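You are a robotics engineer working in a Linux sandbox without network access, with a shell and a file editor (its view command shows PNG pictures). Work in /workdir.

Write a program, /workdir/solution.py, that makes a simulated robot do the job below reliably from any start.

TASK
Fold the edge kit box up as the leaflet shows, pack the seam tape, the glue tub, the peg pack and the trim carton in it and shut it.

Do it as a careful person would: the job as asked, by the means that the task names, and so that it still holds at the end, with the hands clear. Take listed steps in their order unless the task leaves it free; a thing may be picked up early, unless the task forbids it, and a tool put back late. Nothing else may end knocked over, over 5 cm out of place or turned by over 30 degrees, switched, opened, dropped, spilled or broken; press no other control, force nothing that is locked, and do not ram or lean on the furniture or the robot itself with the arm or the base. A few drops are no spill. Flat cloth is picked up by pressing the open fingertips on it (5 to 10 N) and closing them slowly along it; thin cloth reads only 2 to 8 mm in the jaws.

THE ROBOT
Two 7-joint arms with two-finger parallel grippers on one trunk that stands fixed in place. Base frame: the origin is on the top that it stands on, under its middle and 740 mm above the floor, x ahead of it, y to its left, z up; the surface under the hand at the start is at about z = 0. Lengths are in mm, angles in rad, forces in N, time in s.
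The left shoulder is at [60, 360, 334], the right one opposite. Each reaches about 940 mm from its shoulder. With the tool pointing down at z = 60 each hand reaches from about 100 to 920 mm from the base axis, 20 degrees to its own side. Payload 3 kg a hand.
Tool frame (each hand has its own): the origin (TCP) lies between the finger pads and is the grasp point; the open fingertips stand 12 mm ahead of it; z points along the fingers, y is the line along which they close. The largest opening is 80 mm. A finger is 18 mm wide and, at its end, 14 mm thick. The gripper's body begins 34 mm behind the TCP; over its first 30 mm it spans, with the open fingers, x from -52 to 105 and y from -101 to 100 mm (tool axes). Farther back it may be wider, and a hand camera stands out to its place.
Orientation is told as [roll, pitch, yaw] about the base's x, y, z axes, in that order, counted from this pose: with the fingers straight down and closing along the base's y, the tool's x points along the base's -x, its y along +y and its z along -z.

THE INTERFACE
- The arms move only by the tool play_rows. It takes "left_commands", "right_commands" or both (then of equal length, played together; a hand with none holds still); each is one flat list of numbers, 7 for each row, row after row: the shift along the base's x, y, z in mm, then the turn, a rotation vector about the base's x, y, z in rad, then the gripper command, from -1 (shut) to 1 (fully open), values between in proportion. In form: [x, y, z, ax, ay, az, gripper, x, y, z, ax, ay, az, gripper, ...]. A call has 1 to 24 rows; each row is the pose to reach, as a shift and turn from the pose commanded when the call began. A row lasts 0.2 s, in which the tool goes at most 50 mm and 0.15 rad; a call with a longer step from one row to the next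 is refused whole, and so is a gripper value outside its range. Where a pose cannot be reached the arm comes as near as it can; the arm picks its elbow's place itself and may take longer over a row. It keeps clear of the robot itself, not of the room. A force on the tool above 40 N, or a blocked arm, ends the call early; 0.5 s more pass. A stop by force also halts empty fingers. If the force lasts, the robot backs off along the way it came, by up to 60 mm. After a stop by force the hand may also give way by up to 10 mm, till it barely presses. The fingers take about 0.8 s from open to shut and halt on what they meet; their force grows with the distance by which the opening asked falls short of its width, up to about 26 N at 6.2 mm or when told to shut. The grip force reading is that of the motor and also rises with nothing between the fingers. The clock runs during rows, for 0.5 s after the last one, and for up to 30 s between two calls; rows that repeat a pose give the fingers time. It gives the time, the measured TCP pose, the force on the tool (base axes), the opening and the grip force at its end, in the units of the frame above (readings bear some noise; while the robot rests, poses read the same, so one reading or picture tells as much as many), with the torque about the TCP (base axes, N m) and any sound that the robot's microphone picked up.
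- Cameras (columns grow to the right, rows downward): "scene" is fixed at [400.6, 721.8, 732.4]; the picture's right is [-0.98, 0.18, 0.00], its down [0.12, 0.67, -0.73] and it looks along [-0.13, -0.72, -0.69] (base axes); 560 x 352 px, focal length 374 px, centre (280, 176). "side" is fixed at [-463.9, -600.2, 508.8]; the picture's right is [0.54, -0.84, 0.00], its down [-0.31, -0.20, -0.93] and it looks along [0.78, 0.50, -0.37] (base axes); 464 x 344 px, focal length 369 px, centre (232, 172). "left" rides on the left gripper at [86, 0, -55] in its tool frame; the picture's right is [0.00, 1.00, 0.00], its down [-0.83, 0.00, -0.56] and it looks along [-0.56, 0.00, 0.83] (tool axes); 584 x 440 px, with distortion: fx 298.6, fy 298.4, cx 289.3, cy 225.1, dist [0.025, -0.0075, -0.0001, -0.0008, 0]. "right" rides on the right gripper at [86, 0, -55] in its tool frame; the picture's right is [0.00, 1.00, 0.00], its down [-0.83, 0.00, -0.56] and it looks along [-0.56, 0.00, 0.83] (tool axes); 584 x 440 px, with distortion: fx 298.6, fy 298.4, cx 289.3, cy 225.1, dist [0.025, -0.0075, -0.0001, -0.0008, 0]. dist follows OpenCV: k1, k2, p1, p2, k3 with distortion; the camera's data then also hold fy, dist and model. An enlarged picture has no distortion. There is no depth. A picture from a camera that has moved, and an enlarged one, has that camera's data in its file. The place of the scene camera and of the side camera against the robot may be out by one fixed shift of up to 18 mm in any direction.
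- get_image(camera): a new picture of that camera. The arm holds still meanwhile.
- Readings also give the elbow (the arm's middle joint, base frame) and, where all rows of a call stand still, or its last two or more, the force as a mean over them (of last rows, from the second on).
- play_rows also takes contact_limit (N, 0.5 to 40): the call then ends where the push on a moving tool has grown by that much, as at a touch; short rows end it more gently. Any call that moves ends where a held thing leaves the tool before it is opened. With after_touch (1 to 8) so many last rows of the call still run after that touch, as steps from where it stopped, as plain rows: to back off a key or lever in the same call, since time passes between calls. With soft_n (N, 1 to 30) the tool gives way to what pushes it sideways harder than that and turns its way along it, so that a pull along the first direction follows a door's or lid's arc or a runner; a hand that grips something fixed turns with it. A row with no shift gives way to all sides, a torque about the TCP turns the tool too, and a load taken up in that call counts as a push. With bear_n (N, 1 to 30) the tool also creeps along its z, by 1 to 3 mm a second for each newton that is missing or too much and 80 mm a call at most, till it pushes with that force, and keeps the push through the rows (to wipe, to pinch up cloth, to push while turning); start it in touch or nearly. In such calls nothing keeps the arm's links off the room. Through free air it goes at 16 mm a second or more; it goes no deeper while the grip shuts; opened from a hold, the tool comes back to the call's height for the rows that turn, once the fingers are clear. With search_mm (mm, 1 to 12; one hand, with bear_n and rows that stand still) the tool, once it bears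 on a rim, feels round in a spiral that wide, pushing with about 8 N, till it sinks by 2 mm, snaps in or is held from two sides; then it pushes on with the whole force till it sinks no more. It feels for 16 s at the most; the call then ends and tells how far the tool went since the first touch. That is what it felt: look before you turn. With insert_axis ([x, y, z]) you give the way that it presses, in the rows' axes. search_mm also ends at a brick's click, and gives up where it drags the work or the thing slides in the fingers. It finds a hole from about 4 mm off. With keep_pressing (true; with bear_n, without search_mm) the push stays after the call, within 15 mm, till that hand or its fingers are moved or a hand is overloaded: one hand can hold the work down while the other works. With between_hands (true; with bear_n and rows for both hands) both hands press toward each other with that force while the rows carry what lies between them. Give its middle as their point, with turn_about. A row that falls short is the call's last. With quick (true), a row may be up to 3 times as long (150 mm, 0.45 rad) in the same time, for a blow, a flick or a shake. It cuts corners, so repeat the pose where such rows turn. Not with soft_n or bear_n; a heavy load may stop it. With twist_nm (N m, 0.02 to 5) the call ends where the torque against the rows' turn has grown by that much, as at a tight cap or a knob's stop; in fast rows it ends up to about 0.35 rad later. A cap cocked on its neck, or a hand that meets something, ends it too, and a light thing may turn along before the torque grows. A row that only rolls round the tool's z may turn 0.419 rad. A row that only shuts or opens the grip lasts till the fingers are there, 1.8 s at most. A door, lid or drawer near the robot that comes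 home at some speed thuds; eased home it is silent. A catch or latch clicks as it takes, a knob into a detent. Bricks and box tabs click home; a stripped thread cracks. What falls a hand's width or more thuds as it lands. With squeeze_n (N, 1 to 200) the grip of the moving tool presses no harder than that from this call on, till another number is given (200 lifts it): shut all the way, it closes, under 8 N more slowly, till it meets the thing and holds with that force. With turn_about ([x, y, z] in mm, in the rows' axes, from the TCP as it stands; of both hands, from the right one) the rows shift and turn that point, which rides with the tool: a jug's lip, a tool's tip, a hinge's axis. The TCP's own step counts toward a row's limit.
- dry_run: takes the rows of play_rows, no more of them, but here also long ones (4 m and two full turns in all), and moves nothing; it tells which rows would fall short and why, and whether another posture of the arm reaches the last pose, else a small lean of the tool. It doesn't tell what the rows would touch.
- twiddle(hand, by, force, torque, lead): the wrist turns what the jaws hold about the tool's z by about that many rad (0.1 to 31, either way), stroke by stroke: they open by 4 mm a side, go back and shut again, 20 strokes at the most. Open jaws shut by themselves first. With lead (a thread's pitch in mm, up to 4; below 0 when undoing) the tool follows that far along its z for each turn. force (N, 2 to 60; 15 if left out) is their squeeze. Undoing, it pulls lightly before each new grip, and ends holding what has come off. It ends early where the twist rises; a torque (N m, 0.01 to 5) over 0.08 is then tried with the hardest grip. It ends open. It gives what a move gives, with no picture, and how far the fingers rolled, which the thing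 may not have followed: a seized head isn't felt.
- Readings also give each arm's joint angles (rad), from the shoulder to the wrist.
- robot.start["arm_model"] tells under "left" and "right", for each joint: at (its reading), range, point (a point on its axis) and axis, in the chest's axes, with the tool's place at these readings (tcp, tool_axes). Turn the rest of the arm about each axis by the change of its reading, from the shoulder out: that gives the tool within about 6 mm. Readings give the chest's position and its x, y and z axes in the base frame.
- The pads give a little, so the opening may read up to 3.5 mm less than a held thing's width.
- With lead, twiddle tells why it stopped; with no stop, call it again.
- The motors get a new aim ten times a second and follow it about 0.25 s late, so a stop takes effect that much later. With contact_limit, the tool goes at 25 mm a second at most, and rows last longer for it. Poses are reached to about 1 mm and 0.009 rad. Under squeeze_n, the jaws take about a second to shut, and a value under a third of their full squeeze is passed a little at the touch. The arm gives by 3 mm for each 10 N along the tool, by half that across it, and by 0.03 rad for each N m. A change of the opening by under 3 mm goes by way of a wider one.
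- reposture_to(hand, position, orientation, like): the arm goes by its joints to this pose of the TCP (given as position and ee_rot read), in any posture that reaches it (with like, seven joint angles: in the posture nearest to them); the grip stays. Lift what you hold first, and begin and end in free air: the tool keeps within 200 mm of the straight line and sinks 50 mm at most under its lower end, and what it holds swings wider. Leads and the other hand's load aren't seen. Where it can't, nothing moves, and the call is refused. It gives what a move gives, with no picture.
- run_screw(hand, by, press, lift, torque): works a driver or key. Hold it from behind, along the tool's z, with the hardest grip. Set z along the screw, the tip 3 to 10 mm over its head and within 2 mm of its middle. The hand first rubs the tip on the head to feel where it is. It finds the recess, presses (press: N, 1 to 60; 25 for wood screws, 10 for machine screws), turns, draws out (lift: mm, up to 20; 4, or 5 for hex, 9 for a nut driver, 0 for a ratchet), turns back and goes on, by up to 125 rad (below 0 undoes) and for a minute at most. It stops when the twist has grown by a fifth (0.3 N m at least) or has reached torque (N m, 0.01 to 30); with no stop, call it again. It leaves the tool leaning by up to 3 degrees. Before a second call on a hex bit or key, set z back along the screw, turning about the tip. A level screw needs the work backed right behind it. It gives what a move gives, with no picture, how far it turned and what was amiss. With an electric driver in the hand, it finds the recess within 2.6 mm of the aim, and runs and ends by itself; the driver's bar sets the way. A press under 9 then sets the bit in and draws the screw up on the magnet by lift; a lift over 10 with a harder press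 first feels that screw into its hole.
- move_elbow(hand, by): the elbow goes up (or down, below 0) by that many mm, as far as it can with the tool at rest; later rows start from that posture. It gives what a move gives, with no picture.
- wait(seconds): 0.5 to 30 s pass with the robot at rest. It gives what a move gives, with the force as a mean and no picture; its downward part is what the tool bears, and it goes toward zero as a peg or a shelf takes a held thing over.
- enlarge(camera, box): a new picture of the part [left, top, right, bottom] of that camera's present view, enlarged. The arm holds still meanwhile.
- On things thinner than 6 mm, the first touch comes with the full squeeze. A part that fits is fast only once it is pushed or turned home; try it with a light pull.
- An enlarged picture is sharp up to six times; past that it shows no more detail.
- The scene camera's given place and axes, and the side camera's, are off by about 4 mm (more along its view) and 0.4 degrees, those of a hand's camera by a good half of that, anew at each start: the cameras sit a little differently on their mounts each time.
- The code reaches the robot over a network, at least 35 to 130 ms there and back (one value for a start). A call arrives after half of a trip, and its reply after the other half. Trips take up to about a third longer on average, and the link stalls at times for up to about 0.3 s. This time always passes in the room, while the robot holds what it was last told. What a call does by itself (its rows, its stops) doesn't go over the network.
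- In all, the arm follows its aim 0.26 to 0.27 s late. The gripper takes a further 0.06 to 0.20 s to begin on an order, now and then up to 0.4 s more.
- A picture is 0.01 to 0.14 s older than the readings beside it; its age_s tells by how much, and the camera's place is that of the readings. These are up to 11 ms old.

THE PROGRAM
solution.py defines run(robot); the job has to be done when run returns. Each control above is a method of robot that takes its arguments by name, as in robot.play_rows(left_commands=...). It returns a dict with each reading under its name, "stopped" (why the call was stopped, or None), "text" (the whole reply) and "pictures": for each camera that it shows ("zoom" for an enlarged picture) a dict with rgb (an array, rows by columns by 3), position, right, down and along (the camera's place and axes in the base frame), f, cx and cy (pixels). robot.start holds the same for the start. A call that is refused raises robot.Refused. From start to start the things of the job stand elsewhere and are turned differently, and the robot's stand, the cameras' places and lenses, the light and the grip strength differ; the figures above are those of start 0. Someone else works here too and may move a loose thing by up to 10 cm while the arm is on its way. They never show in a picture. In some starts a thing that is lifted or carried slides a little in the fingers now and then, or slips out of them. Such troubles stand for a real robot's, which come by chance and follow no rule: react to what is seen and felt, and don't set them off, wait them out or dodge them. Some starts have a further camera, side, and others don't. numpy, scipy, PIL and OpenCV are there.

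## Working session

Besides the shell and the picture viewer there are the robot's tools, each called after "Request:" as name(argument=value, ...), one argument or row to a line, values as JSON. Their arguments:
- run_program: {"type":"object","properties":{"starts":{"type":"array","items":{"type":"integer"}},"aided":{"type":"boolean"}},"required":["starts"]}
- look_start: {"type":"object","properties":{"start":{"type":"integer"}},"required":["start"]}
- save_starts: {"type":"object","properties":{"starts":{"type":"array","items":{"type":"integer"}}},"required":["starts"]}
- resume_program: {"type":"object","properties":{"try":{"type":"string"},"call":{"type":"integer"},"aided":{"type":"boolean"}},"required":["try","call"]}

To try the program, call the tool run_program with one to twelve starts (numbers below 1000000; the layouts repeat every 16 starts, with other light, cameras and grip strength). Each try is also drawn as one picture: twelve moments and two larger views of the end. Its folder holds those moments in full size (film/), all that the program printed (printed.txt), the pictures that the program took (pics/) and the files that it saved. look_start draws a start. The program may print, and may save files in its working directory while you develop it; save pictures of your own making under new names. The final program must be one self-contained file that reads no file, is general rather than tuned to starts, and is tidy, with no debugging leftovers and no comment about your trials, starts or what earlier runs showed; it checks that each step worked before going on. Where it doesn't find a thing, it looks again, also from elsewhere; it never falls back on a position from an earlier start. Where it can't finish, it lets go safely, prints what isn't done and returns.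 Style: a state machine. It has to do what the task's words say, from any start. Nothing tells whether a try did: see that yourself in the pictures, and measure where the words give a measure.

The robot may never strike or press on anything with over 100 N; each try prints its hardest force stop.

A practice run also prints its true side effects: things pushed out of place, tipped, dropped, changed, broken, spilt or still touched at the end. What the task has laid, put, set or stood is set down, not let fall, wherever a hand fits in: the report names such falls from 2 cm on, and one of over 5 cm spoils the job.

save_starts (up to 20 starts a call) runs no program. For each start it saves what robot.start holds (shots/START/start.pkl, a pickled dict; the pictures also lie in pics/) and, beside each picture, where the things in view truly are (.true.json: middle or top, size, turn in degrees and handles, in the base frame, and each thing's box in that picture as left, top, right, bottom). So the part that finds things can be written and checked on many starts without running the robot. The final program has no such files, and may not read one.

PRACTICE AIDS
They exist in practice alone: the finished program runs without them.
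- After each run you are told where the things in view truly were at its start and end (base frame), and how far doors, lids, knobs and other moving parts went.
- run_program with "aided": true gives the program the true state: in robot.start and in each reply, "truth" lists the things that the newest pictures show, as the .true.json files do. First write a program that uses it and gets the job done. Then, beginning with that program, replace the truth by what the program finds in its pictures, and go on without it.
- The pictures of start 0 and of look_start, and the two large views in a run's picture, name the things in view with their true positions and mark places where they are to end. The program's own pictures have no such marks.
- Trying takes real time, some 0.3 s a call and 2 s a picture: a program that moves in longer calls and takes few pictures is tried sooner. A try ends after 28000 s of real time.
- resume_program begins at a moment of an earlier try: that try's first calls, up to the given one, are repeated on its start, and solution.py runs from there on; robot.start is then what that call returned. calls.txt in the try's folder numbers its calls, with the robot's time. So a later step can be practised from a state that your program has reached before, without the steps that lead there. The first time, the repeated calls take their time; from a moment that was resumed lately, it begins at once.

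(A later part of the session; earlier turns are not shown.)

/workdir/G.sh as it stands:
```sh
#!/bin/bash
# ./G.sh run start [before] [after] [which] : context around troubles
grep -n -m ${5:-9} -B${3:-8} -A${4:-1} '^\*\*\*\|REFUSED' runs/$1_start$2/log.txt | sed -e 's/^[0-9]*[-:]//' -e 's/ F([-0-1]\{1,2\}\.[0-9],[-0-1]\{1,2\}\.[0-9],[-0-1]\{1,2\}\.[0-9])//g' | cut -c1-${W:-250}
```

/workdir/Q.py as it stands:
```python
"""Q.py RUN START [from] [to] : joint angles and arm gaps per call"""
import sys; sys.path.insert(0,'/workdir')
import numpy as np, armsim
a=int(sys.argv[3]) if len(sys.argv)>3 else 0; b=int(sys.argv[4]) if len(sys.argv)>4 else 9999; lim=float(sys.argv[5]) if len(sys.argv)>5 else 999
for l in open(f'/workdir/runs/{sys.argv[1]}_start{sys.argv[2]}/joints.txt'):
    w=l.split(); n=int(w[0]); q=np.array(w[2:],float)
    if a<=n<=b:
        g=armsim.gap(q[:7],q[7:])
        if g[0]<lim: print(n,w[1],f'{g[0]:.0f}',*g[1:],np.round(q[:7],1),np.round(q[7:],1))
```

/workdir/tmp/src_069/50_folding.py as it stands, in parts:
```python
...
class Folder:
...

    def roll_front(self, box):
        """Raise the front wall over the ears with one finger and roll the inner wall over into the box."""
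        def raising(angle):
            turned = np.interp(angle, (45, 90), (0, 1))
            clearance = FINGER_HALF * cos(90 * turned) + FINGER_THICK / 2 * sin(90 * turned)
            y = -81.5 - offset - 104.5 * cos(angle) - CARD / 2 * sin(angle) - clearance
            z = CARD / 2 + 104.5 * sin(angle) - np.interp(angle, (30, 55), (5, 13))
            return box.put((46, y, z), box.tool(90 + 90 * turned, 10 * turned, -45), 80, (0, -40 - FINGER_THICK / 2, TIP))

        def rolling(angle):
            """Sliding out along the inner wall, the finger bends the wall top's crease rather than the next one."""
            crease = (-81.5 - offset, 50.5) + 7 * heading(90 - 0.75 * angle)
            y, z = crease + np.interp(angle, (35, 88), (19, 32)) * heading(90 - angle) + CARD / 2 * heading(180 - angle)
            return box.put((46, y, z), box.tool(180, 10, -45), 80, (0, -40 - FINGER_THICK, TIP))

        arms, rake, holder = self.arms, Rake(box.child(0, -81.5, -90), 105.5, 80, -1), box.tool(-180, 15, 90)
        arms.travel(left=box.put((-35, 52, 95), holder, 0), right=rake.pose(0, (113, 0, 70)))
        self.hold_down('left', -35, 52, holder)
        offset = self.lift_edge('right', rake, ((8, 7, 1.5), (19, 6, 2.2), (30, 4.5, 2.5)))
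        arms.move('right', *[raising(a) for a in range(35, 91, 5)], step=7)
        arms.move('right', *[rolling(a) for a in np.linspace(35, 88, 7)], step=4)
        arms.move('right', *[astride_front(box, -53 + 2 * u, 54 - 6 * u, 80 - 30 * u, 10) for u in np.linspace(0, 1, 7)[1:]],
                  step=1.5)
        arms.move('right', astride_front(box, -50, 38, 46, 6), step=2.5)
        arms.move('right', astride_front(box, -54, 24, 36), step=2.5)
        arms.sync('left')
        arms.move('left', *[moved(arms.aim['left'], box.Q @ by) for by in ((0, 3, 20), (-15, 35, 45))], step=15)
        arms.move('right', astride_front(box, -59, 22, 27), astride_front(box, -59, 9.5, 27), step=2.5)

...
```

```bash
cd /workdir; for s in 0 2 13 1 3 4 7 8 9 10 14; do echo "#### $s"; sed -n '/=== .*roll and lock/,/=== .*back ears/p' runs/069_start$s/log.txt | grep 'roll_front:\(19\|20\|21\) \|roll_front:\(19\|20\|21\)<' | grep -v lift_edge | head -3 | sed -e 's/ L([^)]*) F([^)]*) w0\.[0-9]//' -e 's/<fold_front:4//' -e 's/roll_front//' -e 's/ ([0-9.]*,[-0-9.]*,[0-9.]*)//' -e 's/(the readings.*//' | cut -c1-170; done
```

```text
#### 0
259 t488 :19   R(45.9,-132.8,88.2) F(0.8,-0.4,2.8) w79.8 | IW=10 WT=36 RFE=85 FW=70 RS=81 LFE=85
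260 t492 :20   R(46.6,-91.8,52.5) F(-1.4,1.2,7.7) w79.9 | RFE=105 WT=73 FW=87 IW=13 LS=84 RS=84 LFE=106
261 t495 :21   R(46.0,-76.7,45.8) F(0.1,-0.2,4.5) w49.9 | RFE=102 WT=91 IW=9 LS=91 RS=91 LFE=104
#### 2
259 t488 :19   R(45.5,-133.0,88.5) F(0.9,-1.6,2.6) w79.8 | IW=10 WT=31 RFE=85 FW=72 LFE=86 RS=79
260 t492 :20   R(45.0,-100.8,60.0) F(-4.0,-21.3,23.1) w77.8 | WT=40 FW=99 IW=2 RFE=145 LS=72 RS=77 LFE=130
261 t495 :21   R(44.9,-83.3,54.0) F(-2.9,-18.9,21.5) w47.8 | RFE=126 WT=56 IW=12 FW=97 LS=76 RS=75 LFE=125
#### 13
274 t477 :19   R(45.8,-132.1,88.0) F(0.9,-2.7,1.9) w79.2 | IW=10 WT=36 LS=80 RFE=85 FW=70 RS=80 LFE=85
275 t481 :20   R(46.9,-91.2,52.7) F(-2.4,0.9,7.0) w79.9 | RFE=106 WT=74 FW=87 IW=13 LS=84 RS=84 LFE=106
276 t484 :21   R(46.6,-75.9,45.7) F(-0.8,-1.5,3.9) w50.4 | RFE=105 WT=91 IW=9 LS=91 RS=91 LFE=104
#### 1
173 t347 :19   R(46.1,-131.7,88.6) F(1.4,-0.8,1.8) w79.7 | IW=10 WT=36 LS=81 RFE=85 FW=70 RS=80 LFE=85
174 t351 :20   R(45.7,-92.0,52.6) F(-1.3,0.2,6.8) w79.9 | RFE=106 WT=74 FW=87 IW=13 LS=84 RS=84 LFE=105
175 t354 :21   R(45.9,-75.8,46.1) F(0.8,-0.9,3.2) w50.3 | RFE=103 WT=90 IW=9 LS=90 RS=90 LFE=103
#### 3
253 t466 :19   R(44.6,-133.3,87.4) F(-0.7,-1.2,2.1) w79.6 | IW=11 WT=38 LS=81 RFE=84 FW=68 RS=80 LFE=85
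254 t470 :20   R(45.1,-91.5,52.4) F(-0.1,0.9,7.4) w80.0 | RFE=104 WT=75 IW=13 FW=86 LS=84 RS=84 LFE=104
255 t473 :21   R(44.6,-76.2,46.7) F(0.2,-2.5,5.2) w49.2 | RFE=95 WT=94 IW=11 FW=79 LS=90 RS=90 LFE=96
#### 4
282 t521 :19   R(46.0,-133.2,88.5) F(1.1,-1.0,2.9) w79.4 | IW=11 WT=36 LS=81 RFE=85 FW=69 RS=80 LFE=85
283 t525 :20   R(45.8,-91.9,52.4) F(0.1,-0.3,6.9) w79.6 | RFE=105 WT=75 FW=86 IW=13 LS=84 RS=84 LFE=104
284 t528 :21   R(45.8,-76.8,45.9) F(0.7,-0.0,5.0) w49.6 | RFE=99 WT=92 IW=10 LS=90 RS=90 LFE=98
#### 7
204 t393 :19   R(48.4,-132.1,88.3) F(0.0,-1.3,2.9) w79.8 | IW=11 LS=81 WT=37 RFE=85 FW=69 LFE=85
205 t396 :20   R(47.0,-91.5,53.5) F(0.0,0.7,5.8) w79.9 | RFE=101 WT=73 IW=13 FW=86 LS=84 RS=84 LFE=104
206 t400 :21   R(46.6,-74.4,47.2) F(1.0,-0.8,3.1) w50.0 | RFE=100 WT=88 IW=9 FW=88 LS=89 RS=89 LFE=100
#### 8
298 t568 :19   R(46.2,-132.7,88.6) F(0.2,-1.7,2.8) w79.5 | IW=10 WT=36 LS=80 RFE=85 FW=70 RS=80 LFE=85
299 t572 :20   R(46.8,-91.5,53.3) F(0.7,-0.1,6.6) w79.6 | RFE=107 WT=73 FW=87 IW=13 LS=84 RS=84 LFE=107
300 t575 :21   R(45.5,-76.3,46.2) F(1.5,-0.3,3.9) w49.9 | RFE=103 WT=90 IW=10 FW=86 LS=90 RS=90 LFE=104
#### 9
284 t530 :19   R(43.6,-133.0,88.7) F(0.4,-1.6,2.0) w80.0 | WT=35 LS=80 RFE=85 FW=70 RS=81 LFE=85
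285 t534 :20   R(45.5,-93.3,51.9) F(-1.9,0.9,7.1) w80.0 | RFE=102 WT=74 FW=87 IW=13 LS=84 RS=85 LFE=104
286 t537 :21   R(45.6,-76.9,47.5) F(-0.7,-1.2,2.8) w49.4 | RFE=100 WT=89 IW=8 LS=90 RS=89 LFE=101
#### 10
275 t520 :19   R(43.9,-132.6,88.4) F(0.3,-0.9,1.3) w79.6 | IW=11 WT=36 RFE=85 FW=69 LFE=85 RS=80
276 t524 :20   R(45.1,-91.1,53.0) F(-1.9,1.2,6.3) w80.1 | RFE=106 WT=72 FW=87 IW=15 LS=84 RS=84 LFE=103
277 t527 :21   R(45.2,-76.7,45.5) F(-0.2,-1.2,3.4) w50.3 | RFE=100 WT=90 IW=11 FW=86 LS=90 RS=90 LFE=101
#### 14
261 t482 :19   R(44.3,-132.8,87.9) F(-0.7,-1.8,2.2) w79.9 | IW=10 WT=38 LS=80 RFE=84 FW=68 LFE=85 RS=80
262 t486 :20   R(44.3,-92.8,51.8) F(-2.6,1.1,7.5) w80.0 | RFE=106 WT=77 FW=85 IW=13 LS=85 RS=85 LFE=106
263 t488 :21   R(44.7,-75.8,46.2) F(-0.4,0.1,3.6) w50.3 | RFE=100 WT=91 IW=8 FW=87 LS=90 RS=90 LFE=102
```

```bash
cd /workdir; W=240 ./G.sh 069 6 7 3 1; echo; W=240 ./G.sh 069 14 7 6 1; echo; W=240 ./G.sh 069 8 6 2 2 | tail -9; echo; python3 Q.py 069 8 300 318 | cut -c1-170 | tail -12
```

```text
126 t231 crease:13<fold_side:4 wait  L(42.8,35.4,4.4) F(2.3,3.0,25.9) w0.0 R(-64.5,-8.6,26.5) F(-5.9,-1.5,3.9) w53.9 | LFE=-10 LBE=-10 (297.0,-27.2,3.8)
127 t233 crease:14<fold_side:4   L(42.8,35.5,4.5) F(1.8,2.2,25.3) w0.0 R(-117.3,-8.2,37.6) w54.1 | LS=81 LFE=-1 LBE=-1 (297.0,-27.3,3.8)
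128 t237 look:2<crease:15   L(41.6,36.8,94.2) w0.0 R(-113.3,-9.9,107.3) w54.1 ql(1.84,0.27,-0.92,2.55,0.96,0.56,-3.00) qr(1.08,-0.13,0.14,2.92,0.03,0.35,-2.00) |  (294.0,-27.0,3.6) row 9: the arm would meet the other arm; short by 5.0 mm an
129 t237 look:2<crease:15   L(41.6,36.8,94.2) w0.0 ql(1.84,0.27,-0.92,2.55,0.96,0.56,-3.00) qr(1.08,-0.13,0.14,2.92,0.03,0.35,-2.00) |  (294.0,-27.0,3.6) row 1: the arm would meet the other arm; short by 6.0 mm and 0.0 rad)
130 t239 look:2<crease:15   R(-113.3,-9.8,107.3) w80.0 ql(1.84,0.27,-0.92,2.55,0.96,0.56,-3.00) qr(1.08,-0.13,0.14,2.92,0.03,0.35,-2.00) |  (294.0,-27.0,3.6) row 1: the arm would meet the other arm; short by 6.0 mm and 0.052 rad)
131 t240 look:2<crease:15   L(41.5,36.9,95.0) w0.0 ql(1.84,0.26,-0.92,2.55,0.96,0.56,-3.00) qr(1.08,-0.13,0.14,2.92,0.03,0.35,-2.00) |  (294.0,-27.0,3.6) row 1: the arm would meet the other arm; short by 5.0 mm and 0.0 rad)
132 t240 look:2<crease:15   R(-113.3,-9.8,107.3) w80.0 ql(1.84,0.26,-0.92,2.55,0.96,0.56,-3.00) qr(1.08,-0.13,0.14,2.92,0.03,0.35,-2.00) |  (294.0,-27.0,3.6) row 1: the arm would meet the other arm; short by 6.0 mm and 0.052 rad)
*** TROUBLE in fold up the left side: the left hand does not get clear of the work
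133 t241 let_go:14<recover:1   L(41.4,36.8,95.0) w0.0 ql(1.84,0.26,-0.92,2.55,0.96,0.56,-3.00) qr(1.08,-0.13,0.14,2.92,0.03,0.35,-2.00) |  (294.0,-27.0,3.6) row 1: the arm would meet the other arm; short by 5.0 mm and 0.0 rad)
134 t242 let_go:14<recover:1   R(-113.2,-9.8,107.3) w80.0 ql(1.84,0.26,-0.92,2.55,0.96,0.56,-3.00) qr(1.08,-0.13,0.14,2.92,0.03,0.35,-2.00) |  (294.0,-27.0,3.6) row 1: the arm would meet the other arm; short by 5.0 mm and 0.0 rad)
135 t243 let_go:15<recover:1   L(41.4,36.9,95.0) w0.0 ql(1.84,0.26,-0.92,2.55,0.96,0.56,-3.00) qr(1.08,-0.13,0.14,2.92,0.03,0.35,-2.00) |  (294.0,-27.0,3.6) row 1: the arm would meet the other arm; short by 5.0 mm and 0.0 rad)

143 t247 crease:13<fold_side:4 wait  L(44.6,34.4,4.5) F(3.3,3.1,25.7) w0.1 R(-62.7,-9.8,27.1) F(-6.0,-0.8,4.2) w53.8 | LS=140 LFE=-12 LBE=-12 (295.2,-27.1,3.3)
144 t250 crease:14<fold_side:4   L(44.7,34.2,4.5) F(2.6,3.1,26.3) w0.1 R(-114.6,-9.7,36.7) w54.1 | LS=82 LFE=-1 LBE=-1 (295.0,-27.0,3.3)
145 t253 look:2<crease:15   L(42.2,33.9,94.9) w0.1 R(-113.0,-9.2,109.7) w54.1 ql(1.85,0.27,-0.93,2.54,0.98,0.57,-3.02) qr(1.03,-0.14,0.20,2.92,0.06,0.35,-2.01) |  (292.9,-26.0,3.2) row 9: the arm would meet the other arm; short by 5.0 mm an
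146 t254 look:2<crease:15   L(42.2,33.9,94.9) w0.1 ql(1.85,0.27,-0.93,2.54,0.98,0.57,-3.02) qr(1.03,-0.14,0.20,2.92,0.06,0.35,-2.01) |  (292.9,-26.0,3.2) row 1: the arm would meet the other arm; short by 5.0 mm and 0.0 rad)
147 t255 look:2<crease:15   R(-113.0,-9.2,109.6) w79.9 ql(1.85,0.27,-0.93,2.54,0.98,0.57,-3.02) qr(1.03,-0.14,0.20,2.92,0.06,0.35,-2.01) |  (292.9,-26.0,3.2) row 1: the arm would meet the other arm; short by 7.0 mm and 0.052 rad)
148 t256 look:2<crease:15   L(42.2,33.9,94.9) w0.1 ql(1.85,0.27,-0.93,2.54,0.98,0.57,-3.02) qr(1.03,-0.14,0.20,2.92,0.06,0.35,-2.01) |  (292.9,-26.0,3.2) row 1: the arm would meet the other arm; short by 6.0 mm and 0.0 rad)
149 t257 look:2<crease:15   R(-113.0,-9.2,109.6) w79.9 ql(1.85,0.27,-0.93,2.54,0.98,0.57,-3.02) qr(1.03,-0.14,0.20,2.92,0.06,0.35,-2.01) |  (292.9,-26.0,3.2) row 1: the arm would meet the other arm; short by 7.0 mm and 0.052 rad)
*** TROUBLE in fold up the left side: the left hand does not get clear of the work
150 t258 let_go:14<recover:1   L(43.4,33.8,99.7) w0.1 ql(1.87,0.25,-0.95,2.55,0.95,0.57,-2.99) qr(1.03,-0.14,0.20,2.92,0.06,0.35,-2.01) |  (292.9,-26.0,3.2) row 2: the arm would meet the other arm; short by 7.0 mm and 0.0 rad)
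151 t259 let_go:14<recover:1   R(-114.1,-9.8,113.7) w79.9 ql(1.86,0.25,-0.95,2.55,0.95,0.57,-2.99) qr(1.04,-0.16,0.20,2.92,0.07,0.36,-2.02) |  (292.9,-26.0,3.2) row 2: the arm would meet the other arm; short by 8.0 mm and 0.0 rad)
152 t260 let_go:15<recover:1   L(43.5,34.2,100.8) w0.1 ql(1.87,0.25,-0.95,2.55,0.94,0.57,-2.99) qr(1.03,-0.16,0.20,2.92,0.07,0.36,-2.02) |  (292.9,-26.0,3.2) row 1: the arm would meet the other arm; short by 4.0 mm and 0.0 rad)
153 t260 let_go:15<recover:1   L(43.5,34.2,100.7) w0.1 ql(1.87,0.25,-0.95,2.55,0.94,0.57,-2.99) qr(1.03,-0.16,0.20,2.92,0.07,0.36,-2.02) |  (292.9,-26.0,3.2) row 1: the arm would meet the other arm; short by 6.0 mm and 0.0 rad)
154 t261 let_go:15<recover:1   R(-114.0,-9.8,113.7) w79.9 ql(1.87,0.25,-0.95,2.55,0.94,0.57,-2.99) qr(1.03,-0.16,0.20,2.92,0.07,0.36,-2.02) |  (292.9,-26.0,3.2) row 1: the arm would meet the other arm; short by 6.0 mm and 0.052 rad)
155 t262 let_go:15<recover:1   L(43.5,34.2,100.7) w0.1 ql(1.87,0.25,-0.95,2.55,0.94,0.57,-2.99) qr(1.03,-0.16,0.20,2.92,0.07,0.36,-2.02) |  (292.9,-26.0,3.2) row 1: the arm would meet the other arm; short by 5.0 mm and 0.0 rad)

314 t602 lock_front:20<fold_front:9   R(29.8,-74.3,52.0) F(-6.7,-0.6,27.3) w0.0 | WT=90 IW=89 (269.1,-12.0,27.5)
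315 t604 lock_front:23<fold_front:9   R(30.0,-134.4,74.9) w0.0 | FW=89 RFE=90 LFE=90 (270.3,-15.2,27.2)
316 t606 lock_front:24<fold_front:9   R(29.9,-134.4,107.6) w0.0 |  (270.3,-15.2,27.2)
317 t610 lock_front:24<fold_front:9   R(-34.3,-155.9,247.1) w80.0 |  (270.3,-15.3,27.1)
318 t612 lock_front:24<fold_front:9 reposture_to  R(-34.6,-156.0,248.1) w80.0 |  (270.3,-15.3,27.1)
319 t614 look:2<fold_front:12   L(-48.7,82.4,95.8) w0.1 |  (270.3,-15.3,27.1) STOP stopped in row 7 (left hand): the arm was blocked (arm near the robot's body); the commanded pose is now the measured one
*** TROUBLE in roll and lock the front wall: stopped in row 7 (left hand): the arm was blocked (arm near the robot's body); the commanded pose is now the measured one
320 t615 let_go:14<recover:1   L(-48.8,82.3,96.8) w0.1 |  (270.3,-15.3,27.1) STOP stopped in row 2 (left hand): the arm was blocked (arm near the robot's body); the commanded pose is now the measured one
*** TROUBLE in recovery: stopped in row 2 (left hand): the arm was blocked (arm near the robot's body); the commanded pose is now the measured one

307 lock_front:14<fold_front:9 29 hand bulge [ 1.9  0.4 -0.9  2.9 -0.8 -0.4 -0.7] [ 0.9  0.4 -0.   2.6  0.1  0.1 -2.9]
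308 lock_front:15<fold_front:9 69 l67 bulge [ 1.9  0.4 -0.9  2.9 -0.8 -0.4 -0.7] [ 0.9  0.2 -0.1  2.7  0.1  0.3 -2.9]
309 lock_front:16<fold_front:9 69 l67 bulge [ 1.9  0.4 -0.9  2.9 -0.8 -0.4 -0.7] [ 0.9  0.2 -0.1  2.7  0.1  0.3 -2.9]
310 lock_front:17<fold_front:9 72 hand l7 [ 1.9  0.4 -0.9  2.9 -0.8 -0.4 -0.7] [ 0.9  0.2 -0.1  2.7  0.1  0.2 -2.8]
311 lock_front:18<fold_front:9 69 hand l7 [ 1.9  0.4 -0.9  2.9 -0.8 -0.4 -0.7] [ 0.9  0.2 -0.1  2.7  0.1  0.2 -2.8]
312 lock_front:20<fold_front:9 69 hand l7 [ 1.9  0.4 -0.9  2.9 -0.8 -0.4 -0.7] [ 0.9  0.2 -0.1  2.7  0.1  0.2 -2.8]
313 lock_front:20<fold_front:9 68 hand l7 [ 1.9  0.4 -0.9  2.9 -0.8 -0.4 -0.7] [ 0.9  0.2 -0.1  2.7  0.1  0.2 -2.8]
314 lock_front:20<fold_front:9 67 hand l7 [ 1.9  0.4 -0.9  2.9 -0.8 -0.4 -0.7] [ 0.9  0.2 -0.1  2.7  0.1  0.2 -2.8]
315 lock_front:23<fold_front:9 117 hand bulge [ 1.9  0.4 -0.9  2.9 -0.8 -0.4 -0.7] [ 0.8  0.1 -0.1  2.8  0.   0.3 -3. ]
316 lock_front:24<fold_front:9 123 l7 hand [ 1.9  0.4 -0.9  2.9 -0.8 -0.4 -0.7] [ 0.8 -0.  -0.1  2.8 -0.   0.4 -2.9]
317 lock_front:24<fold_front:9 175 fore bulge [ 1.9  0.4 -0.9  2.9 -0.8 -0.4 -0.7] [ 0.5 -0.7  0.2  2.9  0.1  0.9 -1. ]
318 lock_front:24<fold_front:9 186 fore bulge [ 1.9  0.4 -0.9  2.9 -0.8 -0.4 -0.7] [ 0.6 -0.7  0.   2.9  0.   0.9 -0.9]
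```

```bash
cd /workdir && wc -l src/* && cat src/30_motion*
```

```text
  219 src/10_geometry.py
  244 src/20_vision.py
  227 src/30_motion.py
  113 src/40_bench.py
  437 src/50_folding.py
  349 src/60_packing.py
   90 src/70_job.py
 1679 total
# ---------------------------------------------------------------- motion

SHOULDER = {'left': np.array([60.0, 360.0]), 'right': np.array([60.0, -360.0])}
HOME = {'left': Pose(np.array([310.0, 170.0, 260.0]), BASE.tool(-90), 80),
        'right': Pose(np.array([310.0, -170.0, 260.0]), BASE.tool(90), 80)}
ASIDE = {'left': Pose(np.array([400.0, 430.0, 330.0]), BASE.tool(-60), 80),
         'right': Pose(np.array([370.0, -560.0, 330.0]), BASE.tool(30), 80)}
SHOULDER_HEIGHT = 334
NEAREST_WRIST = 290   # the wrist gets no nearer than this to its own shoulder
ROWS_PER_CALL = 24
FULL_SQUEEZE = 200


def wrist_yaw(hand, pose):
    """The tool's yaw, counted within the range that the wrist can turn through at that place."""
    x, y = pose.p[:2] - SHOULDER[hand]
    return wrap(yaw_of(pose.R), math.degrees(math.atan2(y, x)) + (45 if hand == 'right' else -45))


def wrist_place(hand, pose):
    return backed_off(pose, 215).p - (*SHOULDER[hand], SHOULDER_HEIGHT)


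def shoulder_room(hand, *poses):
    """By how much the wrist, in the worst of the poses, is farther from its shoulder than it has to be."""
    return min(np.linalg.norm(wrist_place(hand, pose)) for pose in poses) - NEAREST_WRIST


def kept_off(hand, pose, room):
    """The pose, moved straight away from the shoulder if the wrist has less room than that."""
    x, y, z = wrist_place(hand, pose)
    lack = math.sqrt(max(0.0, (NEAREST_WRIST + room) ** 2 - z * z)) / math.hypot(x, y) - 1
    return moved(pose, max(0.0, lack) * np.array([x, y, 0.0]))


def route(hand, start, goal):
    """The way from one pose to another that leads round the shoulder and turns the wrist round its free side."""
    def features(pose):
        yaw = wrist_yaw(hand, pose)
        return [*pose.p, *rotvec(pose.R @ BASE.tool(yaw).T), yaw, min(15.0, shoulder_room(hand, pose))]

    way = [kept_off(hand, Pose(f[:3], Rotation.from_rotvec(f[3:6]).as_matrix() @ BASE.tool(f[6])), f[7])
           for f in np.linspace(features(start), features(goal), 7)[1:-1]]
    return [raised(pose, 0, goal.opening) for pose in way] + [goal]


def hand_gap(a, b):
    """How far two hands, taken as clusters of balls, keep off each other."""
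    centres, radii = [pose.p + HAND_BALLS[:, :3] @ pose.R.T for pose in (a, b)], HAND_BALLS[:, 3]
    return (np.linalg.norm(centres[0][:, None] - centres[1], axis=2) - radii[:, None] - radii).min()


def same(a, b):
    return np.linalg.norm(a.p - b.p) < 3 and np.linalg.norm(a.R - b.R) < 0.03 and b.opening in (None, a.opening)


class Arms:
    """Plays paths of poses and keeps track of the pose that each hand was last told to take."""

    def __init__(self, robot):
        self.robot, self.reply = robot, robot.start
        self.aim = {hand: self.pose(hand) for hand in HANDS}

    def call(self, control, **arguments):
        try:
            return getattr(self.robot, control)(**arguments)
        except self.robot.Refused as refusal:
            raise Trouble(f'{control} was refused: {refusal}') from None

    def pose(self, hand):
        R = Rotation.from_euler('xyz', self.reply[hand + '_ee_rot']).as_matrix() @ TOOL_DOWN
        return Pose(np.array(self.reply[hand + '_position'], float), R, self.width(hand))

    def tip(self, hand):
        pose = self.pose(hand)
        return pose.p + TIP * pose.R[:, 2]

    def width(self, hand):
        return self.reply[hand + '_grip_width']

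    def force(self, hand):
        return np.array(self.reply.get(hand + '_mean force', self.reply[hand + '_force']), float)

    def sync(self, hand):
        self.aim[hand] = self.pose(hand)._replace(opening=self.aim[hand].opening)

    def keys(self, hand, path):
        """The present aim and the path, with the opening filled in where a pose leaves it as it is."""
        keys = [self.aim[hand]]
        for pose in path:
            keys.append(pose if pose.opening is not None else pose._replace(opening=keys[-1].opening))
        return keys

    def rows(self, hand, path, step, spin):
        """Poses along the path, at most `step` mm and `spin` degrees apart, and closer at both ends."""
        keys = self.keys(hand, path)
        legs = [(b.p - a.p, rotvec(b.R @ a.R.T)) for a, b in zip(keys, keys[1:])]
        spans = [max(np.linalg.norm(shift) / step, math.degrees(np.linalg.norm(twist)) / spin) for shift, twist in legs]
        spans = [span if span > 1e-6 else 1.0 for span in spans]
        ends, slowest = np.cumsum(spans), min(1.0, 5 / step)
        rows, done, pace = [], 0.0, 0.0
        while done < ends[-1] - 1e-6:
            pace = min(1.0, pace + max(slowest, 0.34), max(slowest, 0.4 * (ends[-1] - done)))
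            done = min(ends[-1], done + pace)
            k = int(np.searchsorted(ends, done - 1e-9))
            part = 1 - (ends[k] - done) / spans[k]
            R = Rotation.from_rotvec(part * legs[k][1]).as_matrix() @ keys[k].R
            rows.append(Pose(keys[k].p + part * legs[k][0], R, keys[k + 1].opening))
        return rows

    def commands(self, hand, rows):
        aim = self.aim[hand]
        return [float(value) for row in rows
                for value in (*(row.p - aim.p), *rotvec(row.R @ aim.R.T), np.clip(row.opening / 40 - 1, -1, 1))]

    def play(self, paths, step=35.0, spin=7.5, carrying=False, **options):
        """Follow a path with one hand or both. Tells whether a touch ended the move; other stops are trouble.

        Card that slides out from between the fingers matters only when the hand is carrying it.
        """
        paths = {hand: self.rows(hand, path, step, spin) for hand, path in paths.items()}
        length = max(map(len, paths.values()))
        for done in range(0, length, ROWS_PER_CALL):
            numbers = range(done, min(length, done + ROWS_PER_CALL))
            batch = {hand: [rows[min(k, len(rows) - 1)] for k in numbers] for hand, rows in paths.items()}
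            self.reply = self.call('play_rows', **options,
                                   **{hand + '_commands': self.commands(hand, rows) for hand, rows in batch.items()})
            stop, short = self.reply['stopped'], 'out of reach' in self.reply['text']
            for hand, rows in batch.items():
                self.aim[hand] = rows[-1]
                astray = np.linalg.norm(self.pose(hand).p - rows[-1].p) > 2.5 > np.linalg.norm(self.force(hand))
                if stop or short or astray or 'bear_n' in options:
                    self.sync(hand)
            if stop and 'as much as was asked' in stop:
                return True
            if short or stop and 'near the other arm' in stop:
                raise OutOfReach('a pose is out of reach')
            if stop and (carrying or 'left the tool' not in stop):
                raise Trouble(stop)
            if stop:
                row = re.search(r'row (\d+)', stop)
                done += int(row.group(1)) - 1 if row else len(numbers)
                rest = {hand: rows[done:] or rows[-1:] for hand, rows in paths.items()}
                return self.play(rest, step, spin, **options)
        return False

    def move(self, hand, *path, **options):
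        return self.play({hand: path}, **options)

    def shift(self, hand, by, **options):
        return self.move(hand, moved(self.aim[hand], by), **options)

    def stay(self, hand, rows, opening=None, **options):
        self.move(hand, *[raised(self.aim[hand], 0, opening)] * rows, step=1, **options)

    def shut(self, hand):
        self.stay(hand, 1, 0, squeeze_n=FULL_SQUEEZE)

    def feel(self, hand, goal, force, step):
        """Go toward the goal. Tells whether something is in the way, which has to stop the hand twice at one place."""
        stops = []
        while self.move(hand, goal, contact_limit=force, step=step):
            stops.append(self.pose(hand).p)
            if len(stops) > 1 and np.linalg.norm(stops[-1] - stops[-2]) < 2.5:
                return True
        return False

    def settle(self, hand, pose, step):
        """Go to a pose in free air and take out what the arm misses it by."""
        self.move(hand, pose, step=step)
        for _ in range(2):
            if np.linalg.norm(self.pose(hand).p - pose.p) > 0.25:
                self.sync(hand)
                self.move(hand, pose, step=2)

    def bear(self, hand, force, rows, **options):
        self.stay(hand, rows, bear_n=force, insert_axis=DOWN.tolist(), **options)

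    def wait(self, seconds):
        self.reply = self.call('wait', seconds=seconds)

    def reaches(self, hand, path):
        reply = self.call('dry_run', **{hand + '_commands': self.commands(hand, self.keys(hand, path)[1:])})
        return f'{hand} hand would fall short' not in reply

    def roam(self, paths, step):
        """Follow paths through free air, unless the hands would meet on them."""
        ways = [self.rows(hand, paths.get(hand, [self.aim[hand]]), step, 7.5) for hand in HANDS]
        gaps = [hand_gap(*(way[min(k, len(way) - 1)] for way in ways)) for k in range(max(map(len, ways)))]
        if min(gaps) < min(3, gaps[0] - 2):
            raise OutOfReach('the hands would meet')
        if paths:
            self.play(paths, step)

    def rise(self, height, hands=HANDS):
        """Up, till the TCP is at least that high."""
        paths = {}
        for hand in hands:
            self.sync(hand)
            lack = height - self.aim[hand].p[2]
            if lack > 1:
                paths[hand] = [kept_off(hand, raised(self.aim[hand], lack * k / 3), 0) for k in (1, 2, 3)]
        self.roam(paths, 20)

    def travel(self, **goals):
        goals = {hand: goal for hand, goal in goals.items() if not same(self.aim[hand], goal)}
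        self.roam({hand: route(hand, self.aim[hand], goal) for hand, goal in goals.items()}, 35)

    def home(self, hands=HANDS):
        """The hands high over the work, with the elbows in their plain posture."""
        for group in [hands] + [[hand] for hand in hands] * 2:
            with suppress(OutOfReach):
                self.rise(120, group)
                self.travel(**{hand: HOME[hand] for hand in group})
        for hand in hands:
            joints = self.reply[hand + '_joint angles']
            if abs(joints[2]) > 0.05 or abs(joints[4]) > 0.08 or not same(self.aim[hand], HOME[hand]):
                if self.aim[hand].p[2] < 110:
                    raise OutOfReach(f'the {hand} hand does not get clear of the work')
                x, y = HOME[hand].p[:2] - SHOULDER[hand]
                bearing = SIDE[hand] * math.atan2(y, x)
                self.reply = self.call('reposture_to', hand=hand, position=HOME[hand].p.tolist(),
                                       orientation=[0.0, 0.0, SIDE[hand] * math.pi / 2],
                                       like=[bearing, -0.3, 0.0, 2.6, 0.0, 0.8, bearing - math.pi / 2])
            self.sync(hand)
```

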